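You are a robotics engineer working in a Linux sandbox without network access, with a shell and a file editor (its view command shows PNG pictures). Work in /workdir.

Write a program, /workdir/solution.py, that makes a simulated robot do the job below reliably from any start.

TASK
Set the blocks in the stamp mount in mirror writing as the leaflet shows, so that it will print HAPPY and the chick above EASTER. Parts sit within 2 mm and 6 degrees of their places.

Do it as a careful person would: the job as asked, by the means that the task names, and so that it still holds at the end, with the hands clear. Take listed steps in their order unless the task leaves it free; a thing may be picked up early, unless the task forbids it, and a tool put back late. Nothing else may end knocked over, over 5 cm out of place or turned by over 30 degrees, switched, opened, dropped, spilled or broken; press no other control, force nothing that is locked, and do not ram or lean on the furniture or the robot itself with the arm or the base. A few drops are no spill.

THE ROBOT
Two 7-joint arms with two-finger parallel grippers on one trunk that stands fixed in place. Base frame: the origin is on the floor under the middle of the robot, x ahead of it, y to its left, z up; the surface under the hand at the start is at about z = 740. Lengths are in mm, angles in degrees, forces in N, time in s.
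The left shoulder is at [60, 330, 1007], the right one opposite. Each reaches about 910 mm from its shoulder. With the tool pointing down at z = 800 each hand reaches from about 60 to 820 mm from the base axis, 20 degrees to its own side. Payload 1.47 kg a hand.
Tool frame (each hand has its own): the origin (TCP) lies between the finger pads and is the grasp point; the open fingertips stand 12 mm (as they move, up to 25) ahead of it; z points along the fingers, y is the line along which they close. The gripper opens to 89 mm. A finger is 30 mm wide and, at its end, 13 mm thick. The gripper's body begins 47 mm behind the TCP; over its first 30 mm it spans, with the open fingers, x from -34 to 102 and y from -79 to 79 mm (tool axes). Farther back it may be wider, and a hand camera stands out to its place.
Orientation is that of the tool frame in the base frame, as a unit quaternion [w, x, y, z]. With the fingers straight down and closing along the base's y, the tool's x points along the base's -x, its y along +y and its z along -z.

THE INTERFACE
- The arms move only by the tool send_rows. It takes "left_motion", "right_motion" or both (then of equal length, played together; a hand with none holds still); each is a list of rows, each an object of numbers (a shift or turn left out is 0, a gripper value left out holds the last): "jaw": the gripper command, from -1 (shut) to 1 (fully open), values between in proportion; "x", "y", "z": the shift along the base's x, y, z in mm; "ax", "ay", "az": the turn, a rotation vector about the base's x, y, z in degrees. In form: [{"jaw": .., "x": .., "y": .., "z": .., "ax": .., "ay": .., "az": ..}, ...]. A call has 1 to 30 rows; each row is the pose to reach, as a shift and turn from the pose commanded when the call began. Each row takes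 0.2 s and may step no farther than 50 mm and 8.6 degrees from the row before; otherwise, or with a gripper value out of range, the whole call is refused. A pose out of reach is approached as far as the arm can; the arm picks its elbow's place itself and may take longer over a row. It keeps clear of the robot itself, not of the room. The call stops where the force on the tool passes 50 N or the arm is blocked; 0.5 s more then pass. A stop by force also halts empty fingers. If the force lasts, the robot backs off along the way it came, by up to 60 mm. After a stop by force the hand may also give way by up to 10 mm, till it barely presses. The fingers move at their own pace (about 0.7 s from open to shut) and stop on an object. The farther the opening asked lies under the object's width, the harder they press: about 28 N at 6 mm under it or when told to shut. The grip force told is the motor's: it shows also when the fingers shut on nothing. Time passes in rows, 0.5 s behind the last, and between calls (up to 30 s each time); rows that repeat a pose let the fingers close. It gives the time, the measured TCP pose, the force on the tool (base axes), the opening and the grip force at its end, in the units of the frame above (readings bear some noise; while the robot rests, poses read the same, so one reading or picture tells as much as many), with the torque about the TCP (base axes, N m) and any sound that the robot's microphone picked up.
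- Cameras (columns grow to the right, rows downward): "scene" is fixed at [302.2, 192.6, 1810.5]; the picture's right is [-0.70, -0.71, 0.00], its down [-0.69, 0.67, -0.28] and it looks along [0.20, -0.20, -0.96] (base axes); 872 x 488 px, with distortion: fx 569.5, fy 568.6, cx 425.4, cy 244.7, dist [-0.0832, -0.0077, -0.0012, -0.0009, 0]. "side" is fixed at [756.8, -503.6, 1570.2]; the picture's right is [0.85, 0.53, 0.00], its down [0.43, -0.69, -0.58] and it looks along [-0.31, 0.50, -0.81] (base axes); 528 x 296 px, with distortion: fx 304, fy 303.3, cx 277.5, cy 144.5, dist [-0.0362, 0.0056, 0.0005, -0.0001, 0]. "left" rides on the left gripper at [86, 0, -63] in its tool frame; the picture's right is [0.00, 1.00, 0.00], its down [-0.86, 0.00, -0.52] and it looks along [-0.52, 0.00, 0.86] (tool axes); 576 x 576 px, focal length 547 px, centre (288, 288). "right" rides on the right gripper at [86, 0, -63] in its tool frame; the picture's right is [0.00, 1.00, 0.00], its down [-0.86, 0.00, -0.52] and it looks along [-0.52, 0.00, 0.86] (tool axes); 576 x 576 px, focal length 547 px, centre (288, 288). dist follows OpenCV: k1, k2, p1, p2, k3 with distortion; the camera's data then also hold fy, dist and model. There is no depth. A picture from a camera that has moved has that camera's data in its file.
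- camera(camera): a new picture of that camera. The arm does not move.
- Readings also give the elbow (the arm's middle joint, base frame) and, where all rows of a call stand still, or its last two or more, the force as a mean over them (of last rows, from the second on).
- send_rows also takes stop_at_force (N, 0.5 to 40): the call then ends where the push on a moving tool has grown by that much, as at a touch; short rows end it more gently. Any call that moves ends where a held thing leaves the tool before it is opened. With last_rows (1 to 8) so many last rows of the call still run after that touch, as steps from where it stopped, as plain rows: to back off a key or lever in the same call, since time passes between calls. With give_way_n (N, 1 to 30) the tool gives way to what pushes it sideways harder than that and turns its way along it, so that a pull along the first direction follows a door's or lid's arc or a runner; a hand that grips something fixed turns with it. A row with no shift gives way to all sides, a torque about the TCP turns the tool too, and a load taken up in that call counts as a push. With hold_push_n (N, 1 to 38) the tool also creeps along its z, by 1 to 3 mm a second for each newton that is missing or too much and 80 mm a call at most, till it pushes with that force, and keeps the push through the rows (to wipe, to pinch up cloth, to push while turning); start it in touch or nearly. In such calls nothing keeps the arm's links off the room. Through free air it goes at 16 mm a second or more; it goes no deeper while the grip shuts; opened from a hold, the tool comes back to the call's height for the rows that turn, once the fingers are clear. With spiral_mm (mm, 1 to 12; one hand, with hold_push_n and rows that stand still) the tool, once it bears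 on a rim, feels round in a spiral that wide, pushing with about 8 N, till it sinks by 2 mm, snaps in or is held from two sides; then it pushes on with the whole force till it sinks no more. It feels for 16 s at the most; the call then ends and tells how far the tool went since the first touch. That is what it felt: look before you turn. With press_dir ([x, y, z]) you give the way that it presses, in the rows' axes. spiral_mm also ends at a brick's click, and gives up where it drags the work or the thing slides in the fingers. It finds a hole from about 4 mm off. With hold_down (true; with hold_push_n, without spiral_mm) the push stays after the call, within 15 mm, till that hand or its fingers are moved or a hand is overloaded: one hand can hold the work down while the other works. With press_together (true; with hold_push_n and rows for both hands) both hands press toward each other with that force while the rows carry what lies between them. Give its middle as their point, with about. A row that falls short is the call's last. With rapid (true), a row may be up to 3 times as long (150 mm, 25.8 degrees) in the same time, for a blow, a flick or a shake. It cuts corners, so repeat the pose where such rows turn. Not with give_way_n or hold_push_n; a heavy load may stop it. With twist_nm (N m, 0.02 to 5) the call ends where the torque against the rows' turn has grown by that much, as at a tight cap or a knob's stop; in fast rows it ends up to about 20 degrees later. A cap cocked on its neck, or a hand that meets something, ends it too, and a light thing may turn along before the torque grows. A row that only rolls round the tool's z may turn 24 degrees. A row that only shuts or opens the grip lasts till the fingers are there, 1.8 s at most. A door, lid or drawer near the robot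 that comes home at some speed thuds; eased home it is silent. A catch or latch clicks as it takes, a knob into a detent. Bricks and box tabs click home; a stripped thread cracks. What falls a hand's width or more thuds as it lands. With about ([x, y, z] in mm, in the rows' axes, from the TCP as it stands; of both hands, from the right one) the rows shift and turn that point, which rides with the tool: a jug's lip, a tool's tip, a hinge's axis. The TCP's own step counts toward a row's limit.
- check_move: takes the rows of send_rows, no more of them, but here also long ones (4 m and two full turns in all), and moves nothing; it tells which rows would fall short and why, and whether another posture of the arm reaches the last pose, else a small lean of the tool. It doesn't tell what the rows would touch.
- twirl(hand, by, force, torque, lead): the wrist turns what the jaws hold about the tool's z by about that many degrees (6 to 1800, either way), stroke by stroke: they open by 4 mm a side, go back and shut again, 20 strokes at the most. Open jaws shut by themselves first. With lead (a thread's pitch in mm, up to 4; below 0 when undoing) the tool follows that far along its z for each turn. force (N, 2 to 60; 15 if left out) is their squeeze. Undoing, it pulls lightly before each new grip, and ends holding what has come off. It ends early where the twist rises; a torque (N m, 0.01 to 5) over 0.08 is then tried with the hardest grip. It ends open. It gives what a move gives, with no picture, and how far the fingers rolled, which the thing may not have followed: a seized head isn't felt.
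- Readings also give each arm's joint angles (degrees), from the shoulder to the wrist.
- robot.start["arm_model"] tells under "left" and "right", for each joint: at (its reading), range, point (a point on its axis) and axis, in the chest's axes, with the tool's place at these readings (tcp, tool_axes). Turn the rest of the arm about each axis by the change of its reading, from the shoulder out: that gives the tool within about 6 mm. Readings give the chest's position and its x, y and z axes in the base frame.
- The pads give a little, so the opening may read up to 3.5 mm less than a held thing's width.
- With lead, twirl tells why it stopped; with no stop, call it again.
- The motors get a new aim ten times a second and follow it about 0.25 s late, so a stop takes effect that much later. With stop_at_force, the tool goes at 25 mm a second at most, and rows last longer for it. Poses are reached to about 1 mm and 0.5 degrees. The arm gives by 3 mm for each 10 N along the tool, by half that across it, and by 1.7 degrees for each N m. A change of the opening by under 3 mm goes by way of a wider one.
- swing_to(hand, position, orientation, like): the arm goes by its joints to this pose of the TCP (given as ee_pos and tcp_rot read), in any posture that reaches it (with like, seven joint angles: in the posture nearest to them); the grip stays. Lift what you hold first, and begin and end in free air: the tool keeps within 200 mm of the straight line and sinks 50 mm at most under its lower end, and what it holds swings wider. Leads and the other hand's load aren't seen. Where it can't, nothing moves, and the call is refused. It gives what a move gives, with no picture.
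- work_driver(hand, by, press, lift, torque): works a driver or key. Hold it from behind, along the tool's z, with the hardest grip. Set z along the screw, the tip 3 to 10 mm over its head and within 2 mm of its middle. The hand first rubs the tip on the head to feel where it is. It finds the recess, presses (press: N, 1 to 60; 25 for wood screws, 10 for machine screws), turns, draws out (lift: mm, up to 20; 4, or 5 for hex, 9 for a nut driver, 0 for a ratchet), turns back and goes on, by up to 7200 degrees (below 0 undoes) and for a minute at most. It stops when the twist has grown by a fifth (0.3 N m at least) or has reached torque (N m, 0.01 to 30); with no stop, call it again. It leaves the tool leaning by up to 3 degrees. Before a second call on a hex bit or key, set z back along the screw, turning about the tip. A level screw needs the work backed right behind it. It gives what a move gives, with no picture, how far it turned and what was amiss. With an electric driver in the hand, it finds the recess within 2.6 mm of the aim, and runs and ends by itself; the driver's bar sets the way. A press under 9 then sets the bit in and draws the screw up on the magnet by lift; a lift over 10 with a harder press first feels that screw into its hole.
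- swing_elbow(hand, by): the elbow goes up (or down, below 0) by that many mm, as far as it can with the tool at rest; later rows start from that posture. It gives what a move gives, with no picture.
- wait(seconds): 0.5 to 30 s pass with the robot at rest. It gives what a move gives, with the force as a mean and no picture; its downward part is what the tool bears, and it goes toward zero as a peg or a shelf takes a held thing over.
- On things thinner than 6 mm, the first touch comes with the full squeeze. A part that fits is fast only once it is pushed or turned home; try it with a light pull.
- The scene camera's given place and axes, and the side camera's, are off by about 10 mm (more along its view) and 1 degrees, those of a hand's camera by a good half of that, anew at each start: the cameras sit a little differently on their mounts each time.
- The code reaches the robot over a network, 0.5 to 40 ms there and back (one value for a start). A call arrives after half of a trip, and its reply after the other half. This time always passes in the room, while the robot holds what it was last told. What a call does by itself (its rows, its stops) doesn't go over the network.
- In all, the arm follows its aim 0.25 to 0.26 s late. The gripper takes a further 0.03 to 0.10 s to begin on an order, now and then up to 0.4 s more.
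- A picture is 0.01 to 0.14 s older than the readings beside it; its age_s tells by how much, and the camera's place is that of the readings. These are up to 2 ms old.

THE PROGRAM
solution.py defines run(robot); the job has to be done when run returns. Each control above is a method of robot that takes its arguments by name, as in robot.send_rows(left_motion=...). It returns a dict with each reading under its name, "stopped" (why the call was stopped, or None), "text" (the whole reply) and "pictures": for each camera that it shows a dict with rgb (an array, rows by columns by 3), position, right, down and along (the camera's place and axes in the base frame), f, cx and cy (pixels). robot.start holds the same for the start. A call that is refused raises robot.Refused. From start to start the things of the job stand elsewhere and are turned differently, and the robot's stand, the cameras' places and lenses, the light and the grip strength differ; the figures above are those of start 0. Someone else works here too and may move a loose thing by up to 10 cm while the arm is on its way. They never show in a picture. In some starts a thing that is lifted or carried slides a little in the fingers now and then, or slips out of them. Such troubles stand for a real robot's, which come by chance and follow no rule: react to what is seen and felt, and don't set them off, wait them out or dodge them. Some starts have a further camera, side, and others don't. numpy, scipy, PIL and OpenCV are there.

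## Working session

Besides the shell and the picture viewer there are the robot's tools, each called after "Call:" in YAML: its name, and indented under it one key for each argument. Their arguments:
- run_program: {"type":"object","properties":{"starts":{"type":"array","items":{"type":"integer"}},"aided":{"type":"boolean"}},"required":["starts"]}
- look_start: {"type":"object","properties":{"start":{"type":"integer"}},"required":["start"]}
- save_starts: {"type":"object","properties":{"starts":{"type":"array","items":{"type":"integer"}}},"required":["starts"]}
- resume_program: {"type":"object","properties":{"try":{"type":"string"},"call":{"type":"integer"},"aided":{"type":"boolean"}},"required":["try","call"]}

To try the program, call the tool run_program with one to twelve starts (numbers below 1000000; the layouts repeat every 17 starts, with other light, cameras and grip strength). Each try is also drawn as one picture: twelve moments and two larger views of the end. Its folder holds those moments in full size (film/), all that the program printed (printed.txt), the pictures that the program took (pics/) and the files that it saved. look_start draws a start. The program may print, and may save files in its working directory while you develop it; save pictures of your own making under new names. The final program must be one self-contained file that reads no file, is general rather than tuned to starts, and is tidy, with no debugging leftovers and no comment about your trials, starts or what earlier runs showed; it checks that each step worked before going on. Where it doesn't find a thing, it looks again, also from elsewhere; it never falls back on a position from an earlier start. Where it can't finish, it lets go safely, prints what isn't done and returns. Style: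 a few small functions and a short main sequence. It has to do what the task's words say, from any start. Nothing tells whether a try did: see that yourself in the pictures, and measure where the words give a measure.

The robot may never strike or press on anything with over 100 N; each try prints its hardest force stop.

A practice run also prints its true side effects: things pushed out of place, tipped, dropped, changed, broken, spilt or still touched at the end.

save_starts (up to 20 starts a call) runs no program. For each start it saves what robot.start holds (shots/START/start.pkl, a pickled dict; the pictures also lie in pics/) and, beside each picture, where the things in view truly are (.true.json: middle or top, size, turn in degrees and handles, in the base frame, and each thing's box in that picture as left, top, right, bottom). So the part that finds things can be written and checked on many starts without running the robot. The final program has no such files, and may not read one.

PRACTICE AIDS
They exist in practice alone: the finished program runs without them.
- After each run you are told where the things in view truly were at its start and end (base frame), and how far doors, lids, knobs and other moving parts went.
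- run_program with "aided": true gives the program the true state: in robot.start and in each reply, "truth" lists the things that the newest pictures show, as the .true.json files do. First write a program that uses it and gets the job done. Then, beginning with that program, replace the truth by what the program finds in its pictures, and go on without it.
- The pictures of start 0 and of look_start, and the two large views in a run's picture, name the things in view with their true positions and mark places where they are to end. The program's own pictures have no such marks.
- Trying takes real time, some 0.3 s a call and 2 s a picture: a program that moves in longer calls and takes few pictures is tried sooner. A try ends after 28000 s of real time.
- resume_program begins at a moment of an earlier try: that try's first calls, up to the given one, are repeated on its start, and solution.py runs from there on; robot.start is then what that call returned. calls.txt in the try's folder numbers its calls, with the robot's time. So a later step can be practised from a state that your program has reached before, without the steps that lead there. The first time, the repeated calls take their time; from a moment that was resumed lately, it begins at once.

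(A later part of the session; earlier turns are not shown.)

```bash
cd /workdir && sed -n 520,1100p solution.py
```

```text
def occupancy(views, letter, places, obstacles):
    """For a grid of places, how likely each is to lie inside a block of this colour."""
    votes = np.array([colour_votes(view, letter, places.reshape(-1, 3), obstacles) for view in views])
    share = np.sum(votes > 0, axis=0) / (np.sum(votes != 0, axis=0) + 0.5)
    return share.reshape(places.shape[:-1]) ** 2


def loop(corners):
    """Points all round a quadrangle."""
    corners = np.array(corners, float)
    return np.concatenate([np.linspace(a, b, 4, endpoint=False) for a, b in zip(corners, np.roll(corners, -1, 0))])


def block_skin():
    """The outlines, anticlockwise from outside, of a block's five coloured sides, its face and its rims."""
    x, y = BLOCK[:2] - 0.15
    low, high, top = ([(a * x, b * y, z) for a, b in ((1, 1), (-1, 1), (-1, -1), (1, -1))]
                      for z in (-BLOCK[2], BODY_TOP, PLATE[2]))
    walls, rims = ([[a[k - 1], a[k], b[k], b[k - 1]] for k in range(4)] for a, b in ((low, high), (high, top)))
    return np.array([loop(corners) for corners in [low[::-1], *walls, top, *rims]])


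SKIN = block_skin()
TURNS = [make_pose(axes, (0, 0, 0)) for axes in Rotation.create_group("O").as_matrix()]


class Patch:
    """The part of a picture round a point, ready to tell how well a block would match it."""

    def __init__(self, view, letter, point, obstacles):
        self.view, reach = view, np.linalg.norm(point - view.place)
        self.scale = view.f / reach / 2  # pixels of the picture to one of the patch, which is 0.5 mm
        self.corner = view.project(point) - 90 * self.scale
        pixels = self.corner + grid(np.arange(180), np.arange(180))[..., ::-1] * self.scale
        ahead = view.place + unit(view.rays(pixels.reshape(-1, 2))) * (reach - 10)
        seen = view.holds(pixels, 1) & view.sees(ahead, obstacles + view.hand).reshape(180, 180)
        names = hue_names(view, view.colours(pixels))
        body = np.where(names == letter, 1.0, -1.0)
        face = np.where(names == "white", 1.0, np.where(names == letter, -1.0, 0.0))
        self.sums = [np.cumsum(gaussian_filter(votes * seen, 1), axis=1, dtype=np.float32)
                     for votes in (body, face, 1.0)]

    def match(self, skins):
        """For each skin, the area that shows as it should less that which does not, and the whole area."""
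        at = ((self.view.project(skins) - self.corner) / self.scale).astype(np.float32)
        rise = (np.roll(at[..., 1], 1, -1) - np.roll(at[..., 1], -1, -1)) / 2
        front = np.sum(at[..., 0] * rise, axis=-1) > 0
        body, face, area = (
            np.sum(cv2.remap(sums, at[:, part].reshape(len(at), -1, 2), None, cv2.INTER_LINEAR,
                             borderMode=cv2.BORDER_REPLICATE).reshape(rise[:, part].shape)
                   * rise[:, part] * front[:, part, None], axis=(1, 2))
            for sums, part in zip(self.sums, (slice(5), slice(5, None), slice(None))))
        return body + face, area


def match_body(patches, turns, places):
    skins = np.einsum("nij,skj->nski", turns.as_matrix(), SKIN, optimize=True) + places[:, None, None]
    return np.sum([patch.match(skins.astype(np.float32)) for patch in patches], axis=0)


def climb(patches, poses, spreads, random):
    """The best match that is reached by jiggling each of these poses, ever less; and its pose."""
    turns, places = Rotation.from_matrix(np.array(poses)[:, :3, :3]), np.array(poses)[:, :3, 3]
    parents = np.repeat(np.arange(len(poses)), 40)
    for spread in spreads:
        steps = random.normal(0, spread, (len(parents), 6))
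        scores, _ = match_body(patches, Rotation.from_rotvec(steps[:, 3:] / 12) * turns[parents],
                               places[parents] + steps[:, :3])
        best = np.argsort(-scores.reshape(len(poses), -1), axis=1)[:, :5, None]
        steps = np.take_along_axis(steps.reshape(len(poses), -1, 6), best, axis=1).mean(axis=1)
        turns, places = Rotation.from_rotvec(steps[:, 3:] / 12) * turns, places + steps[:, :3]
    scores, areas = match_body(patches, turns, places)
    k = scores.argmax()
    return scores[k] / max(areas[k], 1), make_pose(turns[k].as_matrix(), places[k])


def fit_body(views, letter, point, obstacles):
    """The pose near a point in which a block best covers what shows its colour, after how well it does."""
    patches = [Patch(view, letter, point, obstacles) for view in views if view.holds(view.project(point), -30)]
    if len(patches) < 3:
        return 0.0, None
    random = np.random.default_rng(0)
    _, pose = climb(patches, [shift(*point) @ turn(*random.uniform(-90, 90, 3)) for _ in range(16)],
                    np.geomspace(5, 1, 10), random)
    return climb(patches, [pose @ other for other in TURNS], np.geomspace(2, 0.3, 10), random)


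def shows_body(view, letter, pose, obstacles):
    """Whether the picture does not speak against a block of this colour at this pose."""
    (score,), (area,) = Patch(view, letter, pose[:3, 3], obstacles).match(apply(pose, SKIN)[None])
    return score > -0.25 * area


# ---------------------------------------------------------------- finding the mount

POCKET_OUTLINES = [rectangle(p, POCKET, 4, BRIGHTER) for p in POCKETS]
STRIPE_OUTLINE = rectangle(*STRIPE, 4, BRIGHTER)
MOUNT_OUTLINE = np.concatenate(POCKET_OUTLINES + [STRIPE_OUTLINE])
RIM_OUTLINE = rectangle(MOUNT[0] * [1, 1, 0], MOUNT[1], 4, ANY_CHANGE)
RIM_OUTLINE = RIM_OUTLINE[np.any(abs(RIM_OUTLINE[:, :2]) < MOUNT[1][:2] - 12, axis=1)]


def stripe_guesses(view, z):
    """Poses of the mount that would explain a long red stripe in the picture."""
    redness = view.rgb[..., 0] / (view.rgb[..., 1] + 10)
    for level in (1.9, 1.55, 2.3):
        mask = (redness > level).astype(np.uint8)
        for contour in cv2.findContours(mask, cv2.RETR_LIST, cv2.CHAIN_APPROX_SIMPLE)[0]:
            flat = view.on_level(contour[:, 0], z)[:, :2].astype(np.float32)
            middle, size, way = cv2.minAreaRect(flat)
            if 150 < max(size) < 190 and 4 < min(size) < 14:
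                for half_turn in (0, 180):
                    yaw = way + half_turn + (90 if size[0] > size[1] else 0)
                    guess = shift(*middle, z) @ turn(z=yaw) @ shift(*-STRIPE[0])
                    closer = (1 - 2 * STRIPE[1][1] / max(size)) * (view.place - [*middle, z])
                    yield shift(*closer) @ guess


def find_mount(view, outline):
    """The mount's pose, if its stripe and enough of the given outline show in the picture."""
    for guess in stripe_guesses(view, TABLE_Z - TABLE_LEVEL):
        scale = view.f / np.linalg.norm(guess[:3, 3] - view.place)
        pose, support = fit_pose(view, guess, lambda *_: outline, (3 * scale, 1.5 * scale, 2, 1.5),
                                 [10, 10, 10, 0.3, 0.3, 3])
        if support > 0.6:
            return pose
    return None


def colour_cast(views, mount):
    """The hue in which a camera shows the mount's wood."""
    points = apply(mount, grid([-6.0, 0, 6], np.arange(-85.0, 86, 5), [0]).reshape(-1, 3))
    pixels = [view.project(points) for view in views]
    return np.median(np.concatenate([view.hues(view.colours(at[view.holds(at, 3)])) + view.cast
                                     for view, at in zip(views, pixels)]), axis=0)


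def calibrate(sightings):
    """For each camera a list of (view, pose of the mount in it): gives the cameras' errors and the
    mount's pose that agree best with all of them, and the misfit in pixels. Corrects the views."""
    edges = [[(view, find_edges(view, pose, MOUNT_OUTLINE, 1.5)) for view, pose in own] for own in sightings]
    start = sightings[0][0][1]
    spread = np.array([50, 50, 50, 2, 2, 5] + [8, 8, 8, 1, 1, 1, 0.5] * len(sightings))

    def errors(guess):
        parts, pose = [guess / spread], start @ nudge(guess[:6])
        for own, error in zip(edges, guess[6:].reshape(-1, 7)):
            for view, found in own:
                view.correct(error)
                parts.append(edge_errors(view, pose, found))
        return np.concatenate(parts)

    rough = least_squares(errors, np.zeros(len(spread))).x
    best = least_squares(errors, rough, loss="soft_l1", f_scale=0.5).x
    return best[6:].reshape(-1, 7), start @ nudge(best[:6]), np.median(abs(errors(best)))


# ---------------------------------------------------------------- finding the leaflet

def paper_foot(view, mount):
    """Points, in the mount's frame, where white paper first shows on the table beyond the board."""
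    points = grid(np.arange(150.0, 400, 2), np.arange(-500.0, 500, 5), [TABLE_LEVEL])[:, :, 0].swapaxes(0, 1)
    pixels = view.project(apply(mount, points))
    colours = view.colours(pixels)
    wood = np.median(colours[:, :20, 2] / (colours[:, :20, 0] + 1))
    white = (colours[..., 2] > (wood + 0.2) * colours[..., 0]) & (colours.min(axis=2) > 75)
    inside = view.holds(pixels, 2)
    begins = inside[:, :-3] & ~white[:, :-3] & inside[:, 3:]
    begins &= white[:, 1:-2] & white[:, 2:-1] & white[:, 3:]
    rows = np.flatnonzero(begins.any(axis=1))
    return points[rows, begins[rows].argmax(axis=1)]


def leaflet_box(points):
    """The leaning leaflet as a box in the mount's frame, from the longest line in its foot points."""
    best = (15, None)
    for yaw in np.arange(-30, 30.5, 1.0):
        local = apply(turn(z=-yaw), points)
        for x in np.unique(np.round(local[:, 0])):
            near = local[abs(local[:, 0] - x) < 2.5, 1]
            if len(near) > best[0]:
                low, high = np.percentile(near, [3, 97])
                best = (len(near), (yaw, x, (low + high) / 2, max((high - low) / 2 + 20, 215)))
    if best[1] is None:
        return None
    yaw, x, y, half_width = best[1]
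    pose = turn(z=yaw) @ shift(x, y, TABLE_LEVEL) @ turn(y=LEAFLET_LEAN) @ shift(40, 0, 150)
    return pose, np.array([40, half_width, 170])



# ---------------------------------------------------------------- the arms

class Trouble(Exception):
    """A step did not work as planned; the scene has to be looked at again."""


def tool_down(yaw, lean=0.0):
    """Fingers down; at yaw 0 the camera is on the robot's side, and a lean raises it."""
    return turn(z=yaw) @ turn(y=180 + lean)


def tool_yaw(pose):
    return heading(pose[:3, 1]) - 90


def straightened(pose):
    """The nearest pose with the fingers straight down."""
    way = unit(np.cross(pose[:3, 2], [0, 0, -1]))
    return make_pose((turn(*(180 - tilt(pose)) * way) @ pose)[:3, :3], pose[:3, 3])


def finger_length(gap):
    """How far the fingertips stand ahead of the TCP."""
    return np.interp(gap, [0, 18, 27, 36, 44, 67, 89], [24.3, 25.3, 25.1, 24.7, 23.8, 19.4, 12])


@functools.lru_cache
def hand_boxes(gap):
    """The gripper's body, the wrist, the camera, the fingers and their links: (pose, half sizes)."""
    tip = finger_length(gap)
    boxes = [([0, 0, -70], [34, 79, 28]), ([-10, 0, -175], [52, 55, 105]), ([86, 0, -66], [17, 15, 19])]
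    for side in (-1, 1):
        boxes.append(([0, side * (gap / 2 + 6.5), tip - 19], [15, 6.5, 19]))
        boxes.append(([0, side * (gap / 2 + 17), tip - 54], [15, 17, 16]))
    return [(shift(*middle), np.array(half, float)) for middle, half in boxes]


def clearance(pose, boxes, obstacles):
    """The least gap between boxes that ride on a pose and the obstacles; below 0 they overlap."""
    if not obstacles:
        return np.inf
    a, a_half = (np.array(part) for part in zip(*boxes))
    b, b_half = (np.array(part) for part in zip(*obstacles))
    seen = np.linalg.inv(pose @ a)[:, None] @ b
    axes, place = seen[..., :3, :3], seen[..., :3, 3]
    along_a = abs(place) - a_half[:, None] - np.einsum("abij,bj->abi", abs(axes), b_half)
    along_b = (abs(np.einsum("abi,abij->abj", place, axes)) - b_half
               - np.einsum("abij,ai->abj", abs(axes), a_half))
    return np.maximum(along_a.max(axis=2), along_b.max(axis=2)).min()


class Arm:
    def __init__(self, robot, side):
        self.robot, self.side = robot, side
        self.sign = 1 if side == "left" else -1
        self.shoulder = np.array(robot.start["chest position"]) + [60, 330 * self.sign, 0]
        self.camera_error, self.colour_cast = np.r_[np.zeros(6), 0.3], np.zeros(2)
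        self.keep_off = []  # tall things that the hand must go round
        self.failed = []  # poses at which a step went wrong
        self.load = None
        self.read(robot.start)
        self.aim = self.pose  # the commanded pose, about which the measured one scatters

    def read(self, reply):
        w, x, y, z = reply[f"{self.side}_tcp_rot"]
        axes = Rotation.from_quat([x, y, z, w]).as_matrix()
        self.pose = make_pose(axes, reply[f"{self.side}_ee_pos"])
        self.gap = reply[f"{self.side}_finger_gap"]
        self.joints = np.array(reply[f"{self.side}_joint angles"])
        self.elbow = reply[f"{self.side}_elbow"]

    def look(self):
        self.read(self.robot.wait(seconds=0.5))  # a move returns before the arm is quite at rest
        self.check_load()
        picture = self.robot.camera(camera=self.side)["pictures"][self.side]
        return View(picture, self.pose[:3, 3], self.gap, self.camera_error, self.colour_cast)

    def bearing(self, place):
        return heading(place - self.shoulder)

    def winding(self, pose):
        """The wrist's turn, 0 to 360; at either end the camera points at the shoulder."""
        return (tool_yaw(pose) - self.bearing(pose[:3, 3])) % 360

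    def spare_reach(self, pose):
        along = pose[:3, 2]
        way = pose[:3, 3] - 247 * along - self.shoulder
        return 649 - np.linalg.norm(way - 76 * unit(way - along * (way @ along)))

    def can_reach(self, pose):
        """Whether length and wrist allow a pose, and it is clear of the other arm's resting place."""
        across = max(-self.sign * (pose[1, 3] - back * pose[1, 2]) for back in (0, 300))
        return self.spare_reach(pose) > 8 and 12 < self.winding(pose) < 348 and across < 205

    def within_reach(self, pose):
        """The pose, drawn towards the shoulder as far as the arm's length and tall things demand."""
        way, boxes = unit((self.shoulder - pose[:3, 3]) * [1, 1, 0]), hand_boxes(70)
        for _ in range(100):
            if self.spare_reach(pose) > 12 and clearance(pose, boxes, self.keep_off) > 6:
                break
            pose = shift(*3 * way) @ pose
        return pose

    def send(self, poses, gap=None, **options):
        """Play one row for each pose; gives the reason if the call was stopped."""
        steps = [np.r_[pose[:3, 3] - self.aim[:3, 3], turn_between(self.aim, pose)] for pose in poses]
        rows = [dict(zip(("x", "y", "z", "ax", "ay", "az"), map(float, step))) for step in steps]
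        if gap is not None:
            rows[0]["jaw"] = float(np.clip(gap / 44.5 - 1, -1, 1))
        reply = self.robot.send_rows(**{f"{self.side}_motion": rows}, **options)
        self.read(reply)
        arrived = not reply["stopped"] and self.is_at(poses[-1], 4)
        self.aim = between(poses[-1], self.pose, 0.3) if arrived else self.pose
        self.check_load()
        return reply["stopped"]

    def check_load(self):
        if self.load and self.gap < self.load.grasp.width - 5:
            letter, self.load = self.load.letter, None
            raise Trouble(f"{letter} slipped out of the fingers")

    def is_at(self, pose, tolerance):
        return distance(self.pose, pose) < tolerance and angle(self.pose, pose) < tolerance / 2

    def open_to(self, gap):
        self.send([self.aim] * 3, gap)

    def path_to(self, target, pace):
        """Poses along the straight line to a target, turning the way that the wrist allows."""
        start = self.aim
        wound = self.winding(start)
        wound += 360 * np.trunc((180 + self.sign * self.joints[6] - wound) / 270)
        yaw = self.winding(target) - wound + self.bearing(target[:3, 3]) - self.bearing(start[:3, 3])
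        unturned = make_pose((turn(z=-yaw) @ target)[:3, :3], target[:3, 3])
        count = int(max(distance(start, target) / pace, (abs(yaw) + angle(start, unturned)) / 7.5)) + 1
        path = [between(start, unturned, t) for t in np.arange(1, count + 1) / count]
        return [make_pose((turn(z=yaw * k / count) @ pose)[:3, :3], pose[:3, 3])
                for k, pose in enumerate(path, 1)]

    def follow(self, path, gap=None):
        for first in range(0, len(path), 22):
            part = path[first:first + 22]
            stopped = self.send(part, gap)
            if stopped or not self.is_at(part[-1], 8):
                self.failed.append(path[-1])
                raise Trouble(f"the {self.side} hand did not get to its goal: {stopped or 'fell short'}")

    def move(self, target, gap=None):
        """Go straight to a pose through free air."""
        self.follow(self.path_to(target, 25), gap)

    def move_exactly(self, target):
        self.move(target)
        if distance(self.pose, target) > 1:
            self.aim = self.pose
            self.move(target)

    def feel(self, target, force=4):
        """Go slowly towards a pose till something is touched; gives the way that is left."""
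        self.send(self.path_to(target, max(4, distance(self.aim, target) / 20)), stop_at_force=force)
        return distance(self.pose, target)

    def wiggle(self):
        """Press lightly and go round in small circles, so that a part on a hole's rim drops in."""
        rounds = zip(np.linspace(1.2, 2.2, 26), np.linspace(0, 4 * np.pi, 26))
        ways = [shift(r * np.cos(a), r * np.sin(a)) for r, a in rounds] + [shift(x) for x in (1, 0.3, -0.3, 0.1)]
        self.send([way @ self.aim for way in ways], hold_push_n=5)

    def at_height(self, z):
        return shift(z=z - self.aim[2, 3]) @ self.aim

    def rise(self, z):
        if self.pose[2, 3] < z - 4:
            self.move(self.within_reach(self.at_height(z)))

    def travel(self, target, z, gap=None):
        """Go to a pose without coming lower than z on the way, and without much lean while far from it."""
        self.rise(z)
        above = shift(z=max(z - target[2, 3], 0)) @ target
        detour = [straightened(pose) for pose in (self.aim, above) if tilt(pose) < 155]
        for goal in (detour if angle(self.aim, above) > 25 else []) + [above]:
            self.follow([self.within_reach(pose) for pose in self.path_to(goal, 30)], gap)
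        self.raise_elbow()
        if distance(self.aim, target) > 3:
            self.move(target)

    def raise_elbow(self):
        """An elbow that has sunk towards the trunk would have the arm swerve to keep clear of it."""
        if self.sign * self.elbow[1] < 210:
            self.read(self.robot.swing_elbow(hand=self.side, by=200))

    def is_contorted(self):
        """Whether the upper arm or the forearm is wound up, or the wrist bent backwards."""
        return abs(self.joints[2]) > 75 or abs(self.joints[4]) > 100 or self.joints[5] < 0

    def swing(self, pose):
        """Go to a pose by the joints, into the plain posture with the elbow up."""
        x, y, z, w = Rotation.from_matrix(pose[:3, :3]).as_quat()
        like = [-self.sign * self.bearing(pose[:3, 3]), -45, 0, 150, 0, 75, self.sign * (self.winding(pose) - 180)]
        self.read(self.robot.swing_to(hand=self.side, position=pose[:3, 3].tolist(),
                                      orientation=[w, x, y, z], like=list(map(float, like))))
        self.aim = self.pose

    def park(self):
        """Go up and aside, on a straight line as far as the joints allow."""
        home = shift(310, 450 * self.sign, TABLE_Z + 240) @ tool_down(100 * self.sign)
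        if distance(self.pose, home) < 10:
            return
        self.rise(TABLE_Z + 160)
        wound = self.winding(self.aim) + self.sign * (np.clip(self.joints[6], -150, 150) - self.joints[6])
        with contextlib.suppress(Trouble):
            self.travel(shift(*home[:3, 3]) @ tool_down(wound + self.bearing(home[:3, 3])), TABLE_Z + 160)
        with contextlib.suppress(self.robot.Refused):
            self.swing(home)


# ---------------------------------------------------------------- what is known of the scene

class Block:
    def __init__(self, letter, pose, reach, outlined=False):
        self.letter, self.pose = letter, pose
        self.reach = reach  # from how far it was seen
        self.outlined = outlined  # whether it has been looked at from all round

    def is_unsure(self):
        """Whether it lies over; one picture does not tell such a block's pose well."""
        return tilt(self.pose) > 35 and not self.outlined


def better_sighting(old, new):
    """Of two sightings of a block, the older if it is the surer one and the newer agrees with it."""
    gap = distance(old.pose, new.pose)
    if old.outlined and new.is_unsure() and gap < 7 and old.pose[:3, 2] @ new.pose[:3, 2] > 0.8:
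        if old.pose[:3, 1] @ new.pose[:3, 1] < 0:  # an outline does not tell a letter's head from its foot
            old.pose = old.pose @ turn(z=180)
        return old
    return old if old.reach < 0.8 * new.reach and gap < 0.025 * new.reach else new


def block_box(pose):
    return pose @ shift(z=0.7), BLOCK + [0, 0, 0.7]


def lying_flat(pose):
    """The nearest pose with a side of the block level, and its middle's height over the ground."""
    axis = np.argmax(abs(pose[2, :3]))
    up = pose[:3, axis] * np.sign(pose[2, axis])
    flat = turn(*np.degrees(np.arccos(min(up[2], 1))) * unit(np.cross(up, [0, 0, 1]))) @ pose
    return make_pose(flat[:3, :3], pose[:3, 3]), height_of(flat)


def height_of(pose):
    """How high over the ground the middle of a block lies that is turned like this."""
    box, half = block_box(pose)
    return abs(pose[2, :3]) @ half - (box - pose)[2, 3]


class Scene:
    def __init__(self):
        self.mount = None
        self.site = None  # where the mount lay at first, between its stops on the board
        self.leaflet = None
        self.filled = set()  # pockets seen to hold their block
        self.kept_empty = set()  # pockets whose blocks are in the way of a stray one
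        self.loose = []  # the other blocks that have been seen
        self.lost_at = None  # where the latest block went missing
        self.surveyed = self.mount_astray = False

    def level(self, height):
        """The base z of a height in the mount's frame."""
        return self.mount[2, 3] + height

    def seats(self, k):
        """The poses in which a block sits rightly in pocket k."""
        seat = self.mount @ shift(*POCKETS[k]) @ shift(z=BLOCK[2] - POCKET[2])
        return [seat @ turn(z=yaw) for yaw in ((-90, 90) if TEXT[k] in SAME_WHEN_TURNED else (-90,))]

    def empty_pockets(self):
        return [k for k in range(len(TEXT)) if k not in self.filled]

    def known_blocks(self, but=None):
        return ([(block.letter, block.pose) for block in self.loose if block is not but]
                + [(TEXT[k], self.seats(k)[0]) for k in self.filled])

    def missing(self):
        """The letters of the blocks whose place is not known."""
        return list((Counter(TEXT) - Counter(letter for letter, _ in self.known_blocks())).elements())

    def block_boxes(self, but=None):
        return [block_box(pose) for _, pose in self.known_blocks(but)]

    def obstacles(self, but=None):
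        ground = [(self.site @ shift(*middle), half) for middle, half in (TABLE, BOARD, STOPS)]
        return ground + self.mount_boxes()[:1] + self.block_boxes(but) + ([self.leaflet] if self.leaflet else [])

    def on_leaflet(self, view, pixels):
        """Whether a pixel shows the leaflet, clear of any block that stands before it."""
        if self.leaflet is None:
            return False
        pose, half = self.leaflet
        local = apply(inverse(pose), view.on_level(pixels, self.level(TABLE_LEVEL + 38)))[0]
        return local[0] > -half[0] and abs(local[1]) < 1.6 * half[1]

    def lies_on_mount(self, pose):
        place = apply(inverse(self.mount), pose[:3, 3])
        return np.all(abs(place - MOUNT[0])[:2] < MOUNT[1][:2] + 5)

    def strays(self):
        return [block for block in self.loose if self.lies_on_mount(block.pose)]

    def ground_under(self, pose, height):
        """The base z on which a block, with its middle so high over the ground, most likely lies."""
        place = apply(inverse(self.site), pose[:3, 3])
        if self.lies_on_mount(pose):
            levels = [0.0, -POCKET[2]]
        elif np.all(abs(place - BOARD[0])[:2] < BOARD[1][:2] - 12):
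            levels = [BOARD_LEVEL]
        else:
            levels = [BOARD_LEVEL, TABLE_LEVEL]
        return min(map(self.level, levels), key=lambda z: abs(z + height - pose[2, 3]))

    def rest_on_ground(self, view, pose):
        """Slide a block that lies flat along the line of sight, onto the level that must bear it."""
        reach = np.linalg.norm(pose[:3, 3] - view.place)
        flat, height = lying_flat(pose)
        z = self.ground_under(pose, height) + height
        if angle(pose, flat) > reach / 40 or abs(z - pose[2, 3]) > (reach / 70) ** 2:
            return pose
        face = view.project(apply(pose, PLATE[None] * [0, 0, 1]))
        to_face = flat[:3, 2] * PLATE[2]
        return make_pose(flat[:3, :3], view.on_level(face, z + to_face[2])[0] - to_face)

    def mount_boxes(self):
        """The mount and the blocks that are set in it."""
        return [(self.mount @ shift(*MOUNT[0]), MOUNT[1])] + [block_box(self.seats(k)[0]) for k in self.filled]

    def may_be_loose(self, view, letter, pixel):
        """Whether a letter read at a pixel is neither on the leaflet nor on a block that is set."""
        for k in self.filled:
            face = view.project(apply(self.seats(k)[0], FACE_CORNERS))
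            if letter == TEXT[k] and np.linalg.norm(face.mean(axis=0) - pixel) < 0.25 * np.ptp(face, axis=0).max():
                return False
        return not self.on_leaflet(view, pixel[None])

    def observe_pockets(self, view):
        """Note the pockets that a close picture shows to be rightly filled."""
        for k in set(self.empty_pockets()) - self.kept_empty:
            seat = self.seats(k)[0]
            if distance(seat, view.pose) < CLOSE and shows_seated(view, TEXT[k], seat, self.mount_boxes()):
                self.loose = [block for block in self.loose if distance(block.pose, seat) > 19]
                self.filled.add(k)

    def observe(self, view):
        """Note the blocks in a picture; gives the loose ones among them."""
        self.observe_pockets(view)
        boxes, seen = self.mount_boxes(), []
        found = find_blocks(view, lambda letter, pixel: self.may_be_loose(view, letter, pixel), boxes)
        for block in self.loose:
            if (distance(block.pose, view.pose) < CLOSE and faces(view, block.pose, 25)
                    and all(distance(block.pose, other) > 15 for _, other in found)):
                pose = track_block(view, block.letter, block.pose, boxes)
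                found += [] if pose is None else [(block.letter, pose)]
        for letter, pose in found:
            pose = self.rest_on_ground(view, pose)
            seen.append(self.note(Block(letter, pose, distance(pose, view.pose)), seen))
        return [block for block in seen if block in self.loose]

    def colour_spot(self, views, letter):
        """The place on the table or the mount that looks most like a block of this colour, if any does."""
        places = grid(np.arange(-190.0, 300, 7), np.arange(-500.0, 500, 7), [-33.0, -24.0])
        places[np.all(abs(places - MOUNT[0])[..., :2] < MOUNT[1][:2] + 5, axis=-1), 2] += 45
        places = apply(self.site, places)
        filled = occupancy(views, letter, places, self.obstacles()).mean(axis=2)
        lump = uniform_filter(filled, 3) - uniform_filter(filled, 9)
        return places.mean(axis=2).reshape(-1, 3)[lump.argmax()] if lump.max() > 0.25 else None

    def observe_by_colour(self, views, letter, point):
        """Note a block at a point from its outline in several pictures, whichever way it lies."""
        score, pose = fit_body(views, letter, point, self.mount_boxes()[:1] + self.block_boxes())
        if score > 0.4:
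            flat, height = lying_flat(pose)
            flat[2, 3] = self.ground_under(pose, height) + height
            pose = flat if angle(pose, flat) < 7 and distance(pose, flat) < 3 else pose
            self.note(Block(letter, pose, CLOSE / 2, outlined=True))
        return score > 0.4

    def observe_round(self, views, point):
        """Note the blocks that lie over near a point, from pictures that were taken all round it."""
        for block in self.toppled(point):
```

```bash
cd /workdir && sed -n 1100,1643p solution.py
```

```text
        for block in self.toppled(point):
            self.lose(block)
            if not self.observe_by_colour(views, block.letter, block.pose[:3, 3]):
                self.note(Block(block.letter, block.pose, block.reach, outlined=True))
        for letter in self.missing():
            spot = self.colour_spot(views, letter)
            if spot is not None and np.linalg.norm((spot - point)[:2]) < ROUND:
                self.observe_by_colour(views, letter, spot)

    def note(self, block, fresh=()):
        """Put a sighting in the place of older ones, and forget a twin that is one too many."""
        for old in [b for b in self.loose if distance(b.pose, block.pose) < 19]:
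            self.loose.remove(old)
            if old.letter == block.letter:
                block = better_sighting(old, block)
        self.loose.append(block)
        twins = [b for b in self.loose if b.letter == block.letter]
        if len(twins) + sum(TEXT[i] == block.letter for i in self.filled) > TEXT.count(block.letter):
            self.loose.remove(min(twins, key=lambda b: (b is block, b in fresh, distance(b.pose, block.pose))))
        return block

    def unseat(self, k):
        """Count the block in pocket k as loose again."""
        self.filled.remove(k)
        self.loose.append(Block(TEXT[k], self.seats(k)[0], CLOSE))

    def toppled(self, point):
        return [block for block in self.loose
                if block.is_unsure() and np.linalg.norm((block.pose[:3, 3] - point)[:2]) < ROUND]

    def lose(self, block):
        self.loose = [b for b in self.loose if b is not block]
        self.lost_at = block.pose[:3, 3]

    def mount_outline(self):
        return np.concatenate([POCKET_OUTLINES[k] for k in self.empty_pockets()] + [STRIPE_OUTLINE, RIM_OUTLINE])

    def fit_mount(self, view, held=()):
        """The mount's pose as a close picture shows it between the blocks and the fingers."""
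        boxes = [(pose, half + 2) for pose, half in [*held, *view.hand, *self.block_boxes()]]
        outline = self.mount_outline()
        outline = outline[view.sees(apply(self.mount, outline[:, :3]), boxes)]
        best = (None, 0.5)
        for x, y in sorted(itertools.product((0, -3, 3, -6, 6), repeat=2), key=np.linalg.norm):
            fit = fit_pose(view, self.mount @ shift(x, y), lambda *_: outline, (8, 4, 2, 1.5),
                           [2, 2, 1, 0.01, 0.01, 0.5])
            best = max(best, fit, key=lambda fit: fit[1])
            if best[1] > 0.8:
                break
        return best[0]

    def move_mount(self, pose):
        """Take over a new place of the mount, if one was found, keeping its height."""
        if pose is None:
            return
        yaw = heading(pose[:3, 0]) - heading(self.mount[:3, 0])
        self.mount = make_pose((turn(z=yaw) @ self.mount)[:3, :3], [*pose[:2, 3], self.mount[2, 3]])


# ---------------------------------------------------------------- choosing grasps and places

class Grasp:
    """A way to hold a block, from one of its sides; the fingertips stop short of its middle.
    Fingers that come skewed turn the block as they shut."""

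    def __init__(self, side, lean, skew, offset, short, play):
        self.width = 2 * abs(side[:3, 1] @ BLOCK)
        way = side @ turn(y=lean) @ turn(z=skew)
        self.span = 2 * abs(way[:3, 1]) @ BLOCK
        self.opening = self.span + 2 * play
        self.tool = way @ shift(offset, 0, short) @ tool_down(0) @ shift(z=-finger_length(self.width))
        self.fits_mount = side[2, 2] > 0.5 and abs(side[1, 1]) > 0.5 and lean == skew == 0
        self.cost = (0.15 * abs(offset) + 0.8 * (5 - play) + 0.5 * abs(short - 3) + 0.1 * abs(lean)
                     + 3 * np.sqrt(abs(skew)))
        self.side, self.lean = side, lean

    def rest(self):
        """How the block is turned on being set down: as it is let go, and once it has rocked onto a
        side, which it does from 15 degrees. Its face is to come the most upward."""
        ways = [Rest(turn(y=np.clip(self.lean + roll, -30, 45) - self.lean) @ self.side.T, turn(y=roll) @ self.side.T)
                for roll in (0, -90, 90) if -45 <= self.lean + roll <= 60]
        return min(ways, key=lambda way: round(tilt(way.settled)))


GRASPS = sorted(itertools.starmap(Grasp, itertools.chain(
    itertools.product(TURNS, (0, -15, 15, -30, 30, 45), [0], (0, -3, 3, -6, 6, -9, 9), (3, 6, 0), (5, 3.5, 2.5)),
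    itertools.product(TURNS, [0], (-15, 15, -30, 30, -45, 45), (0, -4, 4, -8, 8), (3, 6), [3]))),
    key=lambda grasp: grasp.cost)
Rest = namedtuple("Rest", "released settled")
Plan = namedtuple("Plan", "cost arm grasp seat")
Load = namedtuple("Load", "letter grasp hold")


def strain(arm, pose):
    """A cost that grows near the ends of the arm's reach and the wrist's turn, where the hand comes
    in line with the forearm, and where something failed."""
    if not arm.can_reach(pose):
        return np.inf
    outward = pose[:2, 2] @ unit((pose[:3, 3] - arm.shoulder)[:2])
    return (0.1 * max(abs(arm.winding(pose) - 180) - 135, 0) + 0.1 * max(30 - arm.spare_reach(pose), 0)
            + 30 * max(outward - 0.4, 0)
            + 6 * sum(distance(pose, old) < 80 and angle(pose, old) < 20 for old in arm.failed))


def effort(arm, pose):
    """A small cost that keeps each arm on its own side, and to a pose that it is already near."""
    return (0.002 * (500 - arm.sign * pose[1, 3]) + 0.002 * min(distance(arm.pose, pose), 250)
            + 0.2 * (1 - arm.pose[:3, 0] @ pose[:3, 0]))


def tightness(poses, gap, obstacles):
    """A cost that grows as the room round the hand gets scarce."""
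    room = min(clearance(pose, hand_boxes(gap), obstacles) for pose in poses)
    return np.inf if room < 0.8 else 1.2 * max(4.5 - room, 0) ** 2


def plan_grasp(arms, scene, block, k, grasps=GRASPS):
    """The cheapest way to bring a block nearer to pocket k; with no seat, it is set down first."""
    best, obstacles = Plan(np.inf, None, None, None), scene.obstacles(but=block)
    for grasp in grasps:
        pose = block.pose @ grasp.tool
        if grasp.cost > best.cost:
            break
        if tilt(pose) < 130:
            continue
        for arm in arms:
            cost = grasp.cost + strain(arm, pose) + effort(arm, pose)
            options = [Plan(cost + 12 + 0.2 * tilt(grasp.rest.settled), arm, grasp, None)]
            for seat in scene.seats(k) if grasp.fits_mount and k is not None else []:
                room = tightness([seat @ grasp.tool], grasp.width, obstacles)
                options.append(Plan(cost + strain(arm, seat @ grasp.tool) + 0.3 * room, arm, grasp, seat))
            plan = min(options, key=lambda plan: plan.cost)
            if plan.cost < best.cost:
                room = tightness([pose, pose @ shift(z=-30)], grasp.opening, obstacles)
                best = min(best, plan._replace(cost=plan.cost + room), key=lambda plan: plan.cost)
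    return best


def free_spot(arms, arm, scene, k):
    """Where on the board this hand can set its block down, so that it is easily taken on to pocket k."""
    letter, grasp, _ = arm.load
    obstacles, choices = scene.obstacles(), []
    for x, y in itertools.product(range(-110, 161, 30), range(-360, 361, 30)):
        spot = scene.site @ shift(x, y, BOARD_LEVEL + height_of(grasp.rest.settled))
        room = clearance(spot @ shift(z=60), [(np.eye(4), np.array([1, 1, 60]))], obstacles[2:])
        for yaw in range(0, 360, 30) if room > 42 else []:
            pose = spot @ turn(z=yaw) @ grasp.rest.released @ grasp.tool
            choices.append((0.005 * distance(spot, arm.pose) + 0.1 * max(70 - room, 0) + strain(arm, pose)
                            + 0.003 * angle(arm.pose, pose), spot @ turn(z=yaw), pose))
    best, plain = (np.inf, None), [g for g in GRASPS if g.opening - g.width > 9 and g.cost < 5.5]
    for count, (cost, spot, pose) in enumerate(sorted(choices, key=lambda choice: choice[0])):
        if cost > best[0] or (count > 60 and best[1] is not None):
            break
        cost += tightness([pose], grasp.span + 10, obstacles)
        if cost < best[0]:
            cost += min(plan_grasp(arms, scene, Block(letter, spot @ grasp.rest.settled, 0), k, plain).cost, 100)
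            best = min(best, (cost, spot), key=lambda choice: choice[0])
    if best[1] is None:
        raise Trouble(f"there is no room to set {letter} down")
    return best[1]


# ---------------------------------------------------------------- looking

CALIBRATION_VIEWS = [  # the point looked at, in the mount's frame; swing, reach and lean
    (0, 0, 40, 360, 0), (0, 80, 60, 330, 0), (35, 0, 90, 260, 22), (-35, 0, 90, 280, -15),
    (0, 0, 150, 230, 0), (0, -60, 180, 240, 0), (0, 0, 215, 230, 0)]

ROUND_VIEWS = [(90, 0), (180, 0), (270, 0), (325, -20), (225, -20), (135, -20), (75, -20), (25, -20)]


def use(arm, arms):
    """The arm, once the other one is out of its way and it has a plain posture itself."""
    for other in arms:
        if other is not arm or (arm.is_contorted() and arm.load is None):
            other.park()
    return arm


def nearest_arm(arms, point):
    return use(min(arms, key=lambda arm: np.linalg.norm(arm.shoulder - point)), arms)


def look_at(arm, point, swing, reach, lean=0.0):
    """A picture of a point; swing takes the camera from the shoulder's side towards the other arm."""
    pose = shift(*point)
    for _ in range(4):
        axes = tool_down(arm.bearing(pose[:3, 3]) + arm.sign * swing, lean)
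        camera = axes @ make_pose(CAMERA_AXES, CAMERA_AT)
        pose = arm.within_reach(shift(*point - camera[:3, 3] - reach * camera[:3, 2]) @ axes)
    with contextlib.suppress(Trouble):  # a picture from short of the goal serves as well
        arm.travel(pose, TABLE_Z + 130, gap=89)
    return arm.look()


def search_mount(arm, outline):
    for y, x in itertools.product((0, 150, -130, 320), (480, 340, 600)):
        mount = find_mount(look_at(arm, np.array([x, y * arm.sign, TABLE_Z]), 35, 480), outline)
        if mount is not None:
            return mount
    raise Trouble("the mount is nowhere to be seen")


def sight_mount(arm, mount):
    """Look at the mount from all round; gives the pictures that show it, each with its pose."""
    views = [look_at(arm, apply(mount, np.array([x, y, 0.0])), swing, reach, lean)
             for x, y, swing, reach, lean in CALIBRATION_VIEWS]
    sightings = [(view, find_mount(view, MOUNT_OUTLINE)) for view in views]
    sightings = [(view, pose) for view, pose in sightings if pose is not None]
    if len(sightings) >= 3:
        (error,), mount, _ = calibrate([sightings])
        sightings = []
        for view in views:
            view.correct(error)
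            pose, support = fit_pose(view, mount, lambda *_: MOUNT_OUTLINE, (8, 4, 2, 1.5), [3, 3, 3, 0.3, 0.3, 1])
            sightings += [(view, pose)] if support > 0.6 else []
    if len(sightings) < 3:
        raise Trouble("the mount is not seen well enough")
    return sightings


def calibrate_cameras(arms, scene):
    """Find the hand cameras' true places, and with them the mount's."""
    mount = search_mount(use(arms[0], arms), MOUNT_OUTLINE)
    sightings = [sight_mount(use(arm, arms), mount) for arm in arms]
    errors, mount, misfit = calibrate(sightings)
    if misfit > 1.0:
        raise Trouble("the views of the mount disagree")
    for arm, error, own in zip(arms, errors, sightings):
        arm.camera_error, arm.colour_cast = error, colour_cast([view for view, _ in own], mount)
    scene.mount = scene.site = mount


def survey(arms, scene):
    """Find the mount, the leaflet and the blocks."""
    for arm in arms:
        arm.park()
    calibrate_cameras(arms, scene)
    views = [look_at(use(arm, arms), apply(scene.site, np.array([0, y * arm.sign, BOARD_LEVEL])), 30, 440)
             for arm in arms[::-1] for y in (100, 320)]
    box = leaflet_box(np.concatenate([paper_foot(view, scene.site) for view in views]))
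    if box is not None:
        scene.leaflet = (scene.site @ box[0], box[1])
        for arm in arms:
            arm.keep_off = [scene.leaflet]
    for view in views:
        scene.observe(view)
    scene.surveyed = True


def find_mount_again(arms, scene):
    arm = nearest_arm(arms, scene.mount[:3, 3])
    scene.move_mount(search_mount(arm, scene.mount_outline()))
    scene.move_mount(scene.fit_mount(look_at(arm, scene.mount[:3, 3], 90, 250)))
    scene.mount_astray = False


def search_at(arms, scene, point, swing, reach, lean=0.0):
    """Note the blocks round a point; gives the picture."""
    view = look_at(nearest_arm(arms, point), point, swing, reach, lean)
    scene.observe(view)
    return view


def look_round(arms, scene, place):
    """Look at a place from all sides, unless all blocks are found standing before that; gives the pictures."""
    point, views = np.array([*place[:2], scene.level(BOARD_LEVEL + 30)]), []
    for block in scene.toppled(point):
        scene.lose(block)
    for swing, lean in ROUND_VIEWS:
        if not scene.missing() and not scene.toppled(point):
            return views
        views.append(search_at(arms, scene, point, swing, 260, lean))
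    scene.observe_round(views, point)
    return views


def follow_colours(arms, scene, views):
    """Look round the places at which these pictures show the colour of a missing block."""
    for letter in scene.missing():
        spot = scene.colour_spot(views, letter) if views and letter in scene.missing() else None
        if spot is not None:
            look_round(arms, scene, spot)


def search_blocks(arms, scene):
    """Look round the place where a block went missing, then over the table, till all are known."""
    views = [] if scene.lost_at is None else look_round(arms, scene, scene.lost_at)
    follow_colours(arms, scene, views)
    for side, swing, y, x in itertools.product((-1, 1), (40, 220), (110, 330), (70, -90)):
        if scene.missing():
            point = apply(scene.site, np.array([x, side * y, BOARD_LEVEL]))
            views.append(search_at(arms, scene, point, swing, 380))
    follow_colours(arms, scene, views)


def check_mount(arms, scene):
    """Look the finished stamp over; a pocket stays filled only if its block is seen in it again."""
    expected = set(scene.filled)
    for k in expected:
        scene.unseat(k)
    for swing, y in itertools.product((90, 270, 30), (-40, 40)):
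        if expected <= scene.filled:
            break
        point = apply(scene.mount, np.array([0, y, 15.0]))
        view = look_at(nearest_arm(arms, scene.mount[:3, 3]), point, swing, 220)
        scene.move_mount(scene.fit_mount(view))
        scene.observe(view)
    return expected <= scene.filled


# ---------------------------------------------------------------- handling a block

def carry_height(scene):
    """The TCP's height at which a held block passes over all other blocks."""
    lowest = scene.level(74) if scene.surveyed else TABLE_Z + 130
    return max([lowest] + [block.pose[2, 3] + 72 for block in scene.loose])


def look_again(arm, scene, block):
    """The block as a close picture shows it: by its face, or by its colour if it was seen from near."""
    view = arm.look()
    for seen in scene.observe(view):
        if seen.letter == block.letter and distance(seen.pose, block.pose) < 19:
            return seen
    if (block in scene.loose and block.reach < CLOSE and (block.outlined or not faces(view, block.pose, 35))
            and shows_body(view, block.letter, block.pose, scene.mount_boxes()[:1] + scene.block_boxes(block))):
        return block
    scene.lose(block)
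    arm.failed.append(arm.pose)
    raise Trouble(f"{block.letter} is not where it was")


def approach(arms, scene, block, k):
    """Hover over a block till a close look bears out the plan for it; gives both."""
    plan = None
    for _ in range(6):
        looked, plan = plan, plan_grasp(arms, scene, block, k)
        if plan.arm is None:
            raise Trouble(f"there is no room to take hold of {block.letter}")
        hover = plan.arm.within_reach(block.pose @ plan.grasp.tool @ shift(z=-66))
        if looked and plan.arm.is_at(hover, 20):
            return block, plan
        use(plan.arm, arms).travel(hover, carry_height(scene), gap=70)
        block = look_again(plan.arm, scene, block)
        if block.is_unsure():
            raise Trouble(f"{block.letter} lies over")
    raise Trouble(f"there is no steady view of {block.letter}")


def pick(arm, scene, block, grasp):
    """Take hold of a block and lift it."""
    pose = block.pose @ grasp.tool
    arm.move(pose @ shift(z=-24), gap=grasp.opening)
    scene.lose(block)
    if arm.feel(pose) > 4:
        arm.failed.append(pose)
        raise Trouble(f"the fingers met something on the way to {block.letter}")
    arm.open_to(grasp.width - 8)
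    if not grasp.width - 4 < arm.gap < grasp.span + 5:
        arm.failed.append(pose)
        raise Trouble(f"{block.letter} is not between the fingers")
    hold = inverse(arm.pose) @ block.pose
    hold[1, 3] = 0
    arm.load = Load(block.letter, grasp, hold)
    arm.rise(max(carry_height(scene), arm.pose[2, 3] + 30))


def let_go(arm, scene, play):
    """Open the fingers a little and draw them back from the block."""
    width, arm.load = max(arm.load.grasp.width, arm.gap), None
    arm.open_to(width + 2 * play)
    arm.move(arm.aim @ shift(z=-22))
    arm.rise(carry_height(scene))


def line_up(arm, scene, place):
    """From a new picture, the tool's pose that has the held block just over its pocket."""
    view = arm.look()
    hold, support = fit_held_block(view, arm.load.letter, arm.load.hold)
    if support < 0.55 or likeness(view, view.tool @ hold, arm.load.letter) < 0.6:
        raise Trouble(f"{arm.load.letter} is not held as it should be")
    arm.load = arm.load._replace(hold=hold)
    mount = scene.fit_mount(view, [block_box(view.tool @ hold)])
    if mount is None:
        scene.mount_astray = True
        raise Trouble("the mount is not where it was")
    if distance(mount @ place, scene.mount @ place) > 1.5:
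        scene.move_mount(mount)
    seated = mount @ place @ inverse(hold)
    if tilt(seated) < 168 or clearance(seated, hand_boxes(arm.gap), scene.obstacles()) < -1:
        raise Trouble(f"{arm.load.letter} has slid too far in the fingers")
    return shift(z=POCKET[2] + 2) @ seated


def sink(arm, over):
    """Lower the held block from just over its pocket, feeling for the way in; true if it went in."""
    def depth():
        return over[2, 3] - arm.pose[2, 3]

    arm.move_exactly(over)
    arm.feel(shift(z=-POCKET[2] - 5) @ over, force=6)
    if depth() < POCKET[2]:
        arm.wiggle()
    if 8 < depth() < POCKET[2] + 1:
        arm.feel(arm.at_height(over[2, 3] - POCKET[2] - 5), force=6)
    if depth() < POCKET[2]:
        arm.send([arm.aim] * 4, hold_push_n=8, spiral_mm=3)
    if depth() > 8:
        return True
    arm.move(arm.at_height(over[2, 3] + 1))
    return False


def insert(arm, scene, k, seat):
    """Set the held block into pocket k, let go, and look whether it sits there."""
    place, above = inverse(scene.mount) @ seat, seat @ inverse(arm.load.hold)
    arm.travel(shift(z=carry_height(scene) - above[2, 3]) @ above, carry_height(scene))
    if arm.feel(line_up(arm, scene, place)) > 4:
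        raise Trouble(f"something lies on pocket {k + 1}")
    if not any(sink(arm, line_up(arm, scene, place)) for _ in range(3)):
        raise Trouble(f"{arm.load.letter} does not go into its pocket")
    scene.note(Block(arm.load.letter, seat, CLOSE))
    let_go(arm, scene, 3.5)
    view = arm.look()
    scene.move_mount(scene.fit_mount(view))
    scene.observe(view)
    if k in scene.filled:
        arm.failed = []


def set_down(arms, arm, scene, k):
    """Put the held block on a free part of the board."""
    letter, grasp, hold = arm.load
    spot = free_spot(arms, arm, scene, k)
    target = spot @ grasp.rest.released @ inverse(hold)
    arm.travel(shift(z=30) @ target, carry_height(scene))
    arm.feel(shift(z=-6) @ target, force=3)
    scene.note(Block(letter, spot @ grasp.rest.settled, CLOSE))
    let_go(arm, scene, 5)


# ---------------------------------------------------------------- the job

def make_room(arms, scene, block):
    """A neighbour that can be taken away from a hemmed-in block; else a pocket is marked for emptying."""
    for other in sorted(scene.loose, key=lambda other: distance(other.pose, block.pose))[1:]:
        if distance(other.pose, block.pose) < 70 and plan_grasp(arms, scene, other, None).arm:
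            return other
    gap, k = min(((distance(scene.seats(k)[0], block.pose), k) for k in scene.filled), default=(np.inf, None))
    if gap < 50:
        scene.unseat(k)
        scene.kept_empty.add(k)
    else:
        scene.lose(block)
    raise Trouble(f"there is no room to take hold of {block.letter}")


def next_block(arms, scene, k):
    """The block to handle for pocket k, and the pocket it is meant for (None: it is in the way)."""
    blocks = scene.strays() or [b for b in scene.loose if b.letter == TEXT[k]]
    choices = [(b, k if b.letter == TEXT[k] and not scene.kept_empty else None) for b in blocks]
    cost, choice = min(((plan_grasp(arms, scene, *c).cost, c) for c in choices), key=lambda c: c[0])
    return choice if cost < np.inf else (make_room(arms, scene, choice[0]), None)


def advance(arms, scene, k):
    """Handle one block on the way to filling pocket k."""
    block, k = next_block(arms, scene, k)
    block, plan = approach(arms, scene, block, k)
    pick(plan.arm, scene, block, plan.grasp)
    try:
        if plan.seat is None:
            set_down(arms, plan.arm, scene, k)
        else:
            insert(plan.arm, scene, k, plan.seat)
    finally:
        scene.lost_at = plan.arm.pose[:3, 3]


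def back_off(arms, scene):
    """After trouble: get the hands clear and empty."""
    for arm in arms:
        if arm.load is None and arm.pose[2, 3] < carry_height(scene) - 10:
            arm.open_to(max(arm.gap + 4, 32))
        arm.rise(carry_height(scene))
        if arm.load:
            set_down(arms, arm, scene, None)


def next_step(arms, scene, tries):
    """Do what is most pressing; true once nothing is left that can be done."""
    back_off(arms, scene)
    at_hand = [block.letter for block in scene.loose]
    todo = [k for k in scene.empty_pockets() if TEXT[k] in at_hand and tries[k] < TRIES]
    if not todo or not scene.strays() and not scene.missing():
        scene.kept_empty.clear()
    if not scene.surveyed:
        survey(arms, scene)
    elif scene.mount_astray:
        find_mount_again(arms, scene)
    elif scene.missing() and tries["vain searches"] < 3:
        search_blocks(arms, scene)
        tries["vain searches"] += bool(scene.missing())
    elif any(block.is_unsure() for block in scene.loose):
        look_round(arms, scene, max(scene.loose, key=Block.is_unsure).pose[:3, 3])
    elif todo:
        tries[todo[0]] += 1
        advance(arms, scene, todo[0])
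    else:
        return check_mount(arms, scene)
    return False


def fill_mount(robot, arms, scene):
    tries = Counter()
    for _ in range(STEPS):
        try:
            if next_step(arms, scene, tries):
                return
        except (Trouble, robot.Refused, cv2.error, np.linalg.LinAlgError) as trouble:
            print(f"Trying again, as {trouble}.")


def withdraw(robot, arm, scene):
    """Lower whatever the hand still holds till it rests, let go, and move the hand aside."""
    with contextlib.suppress(Trouble, robot.Refused):
        if arm.load:
            arm.feel(arm.at_height(TABLE_Z + 35), force=3)
            let_go(arm, scene, 5)
    with contextlib.suppress(Trouble, robot.Refused):
        arm.park()


def run(robot):
    arms, scene = [Arm(robot, "right"), Arm(robot, "left")], Scene()
    try:
        fill_mount(robot, arms, scene)
    finally:
        for arm in arms:
            withdraw(robot, arm, scene)
        undone = [f"{TEXT[k]} (pocket {k + 1})" for k in scene.empty_pockets()]
        print("Not set: " + ", ".join(undone) if undone else "All twelve blocks are set.")
```

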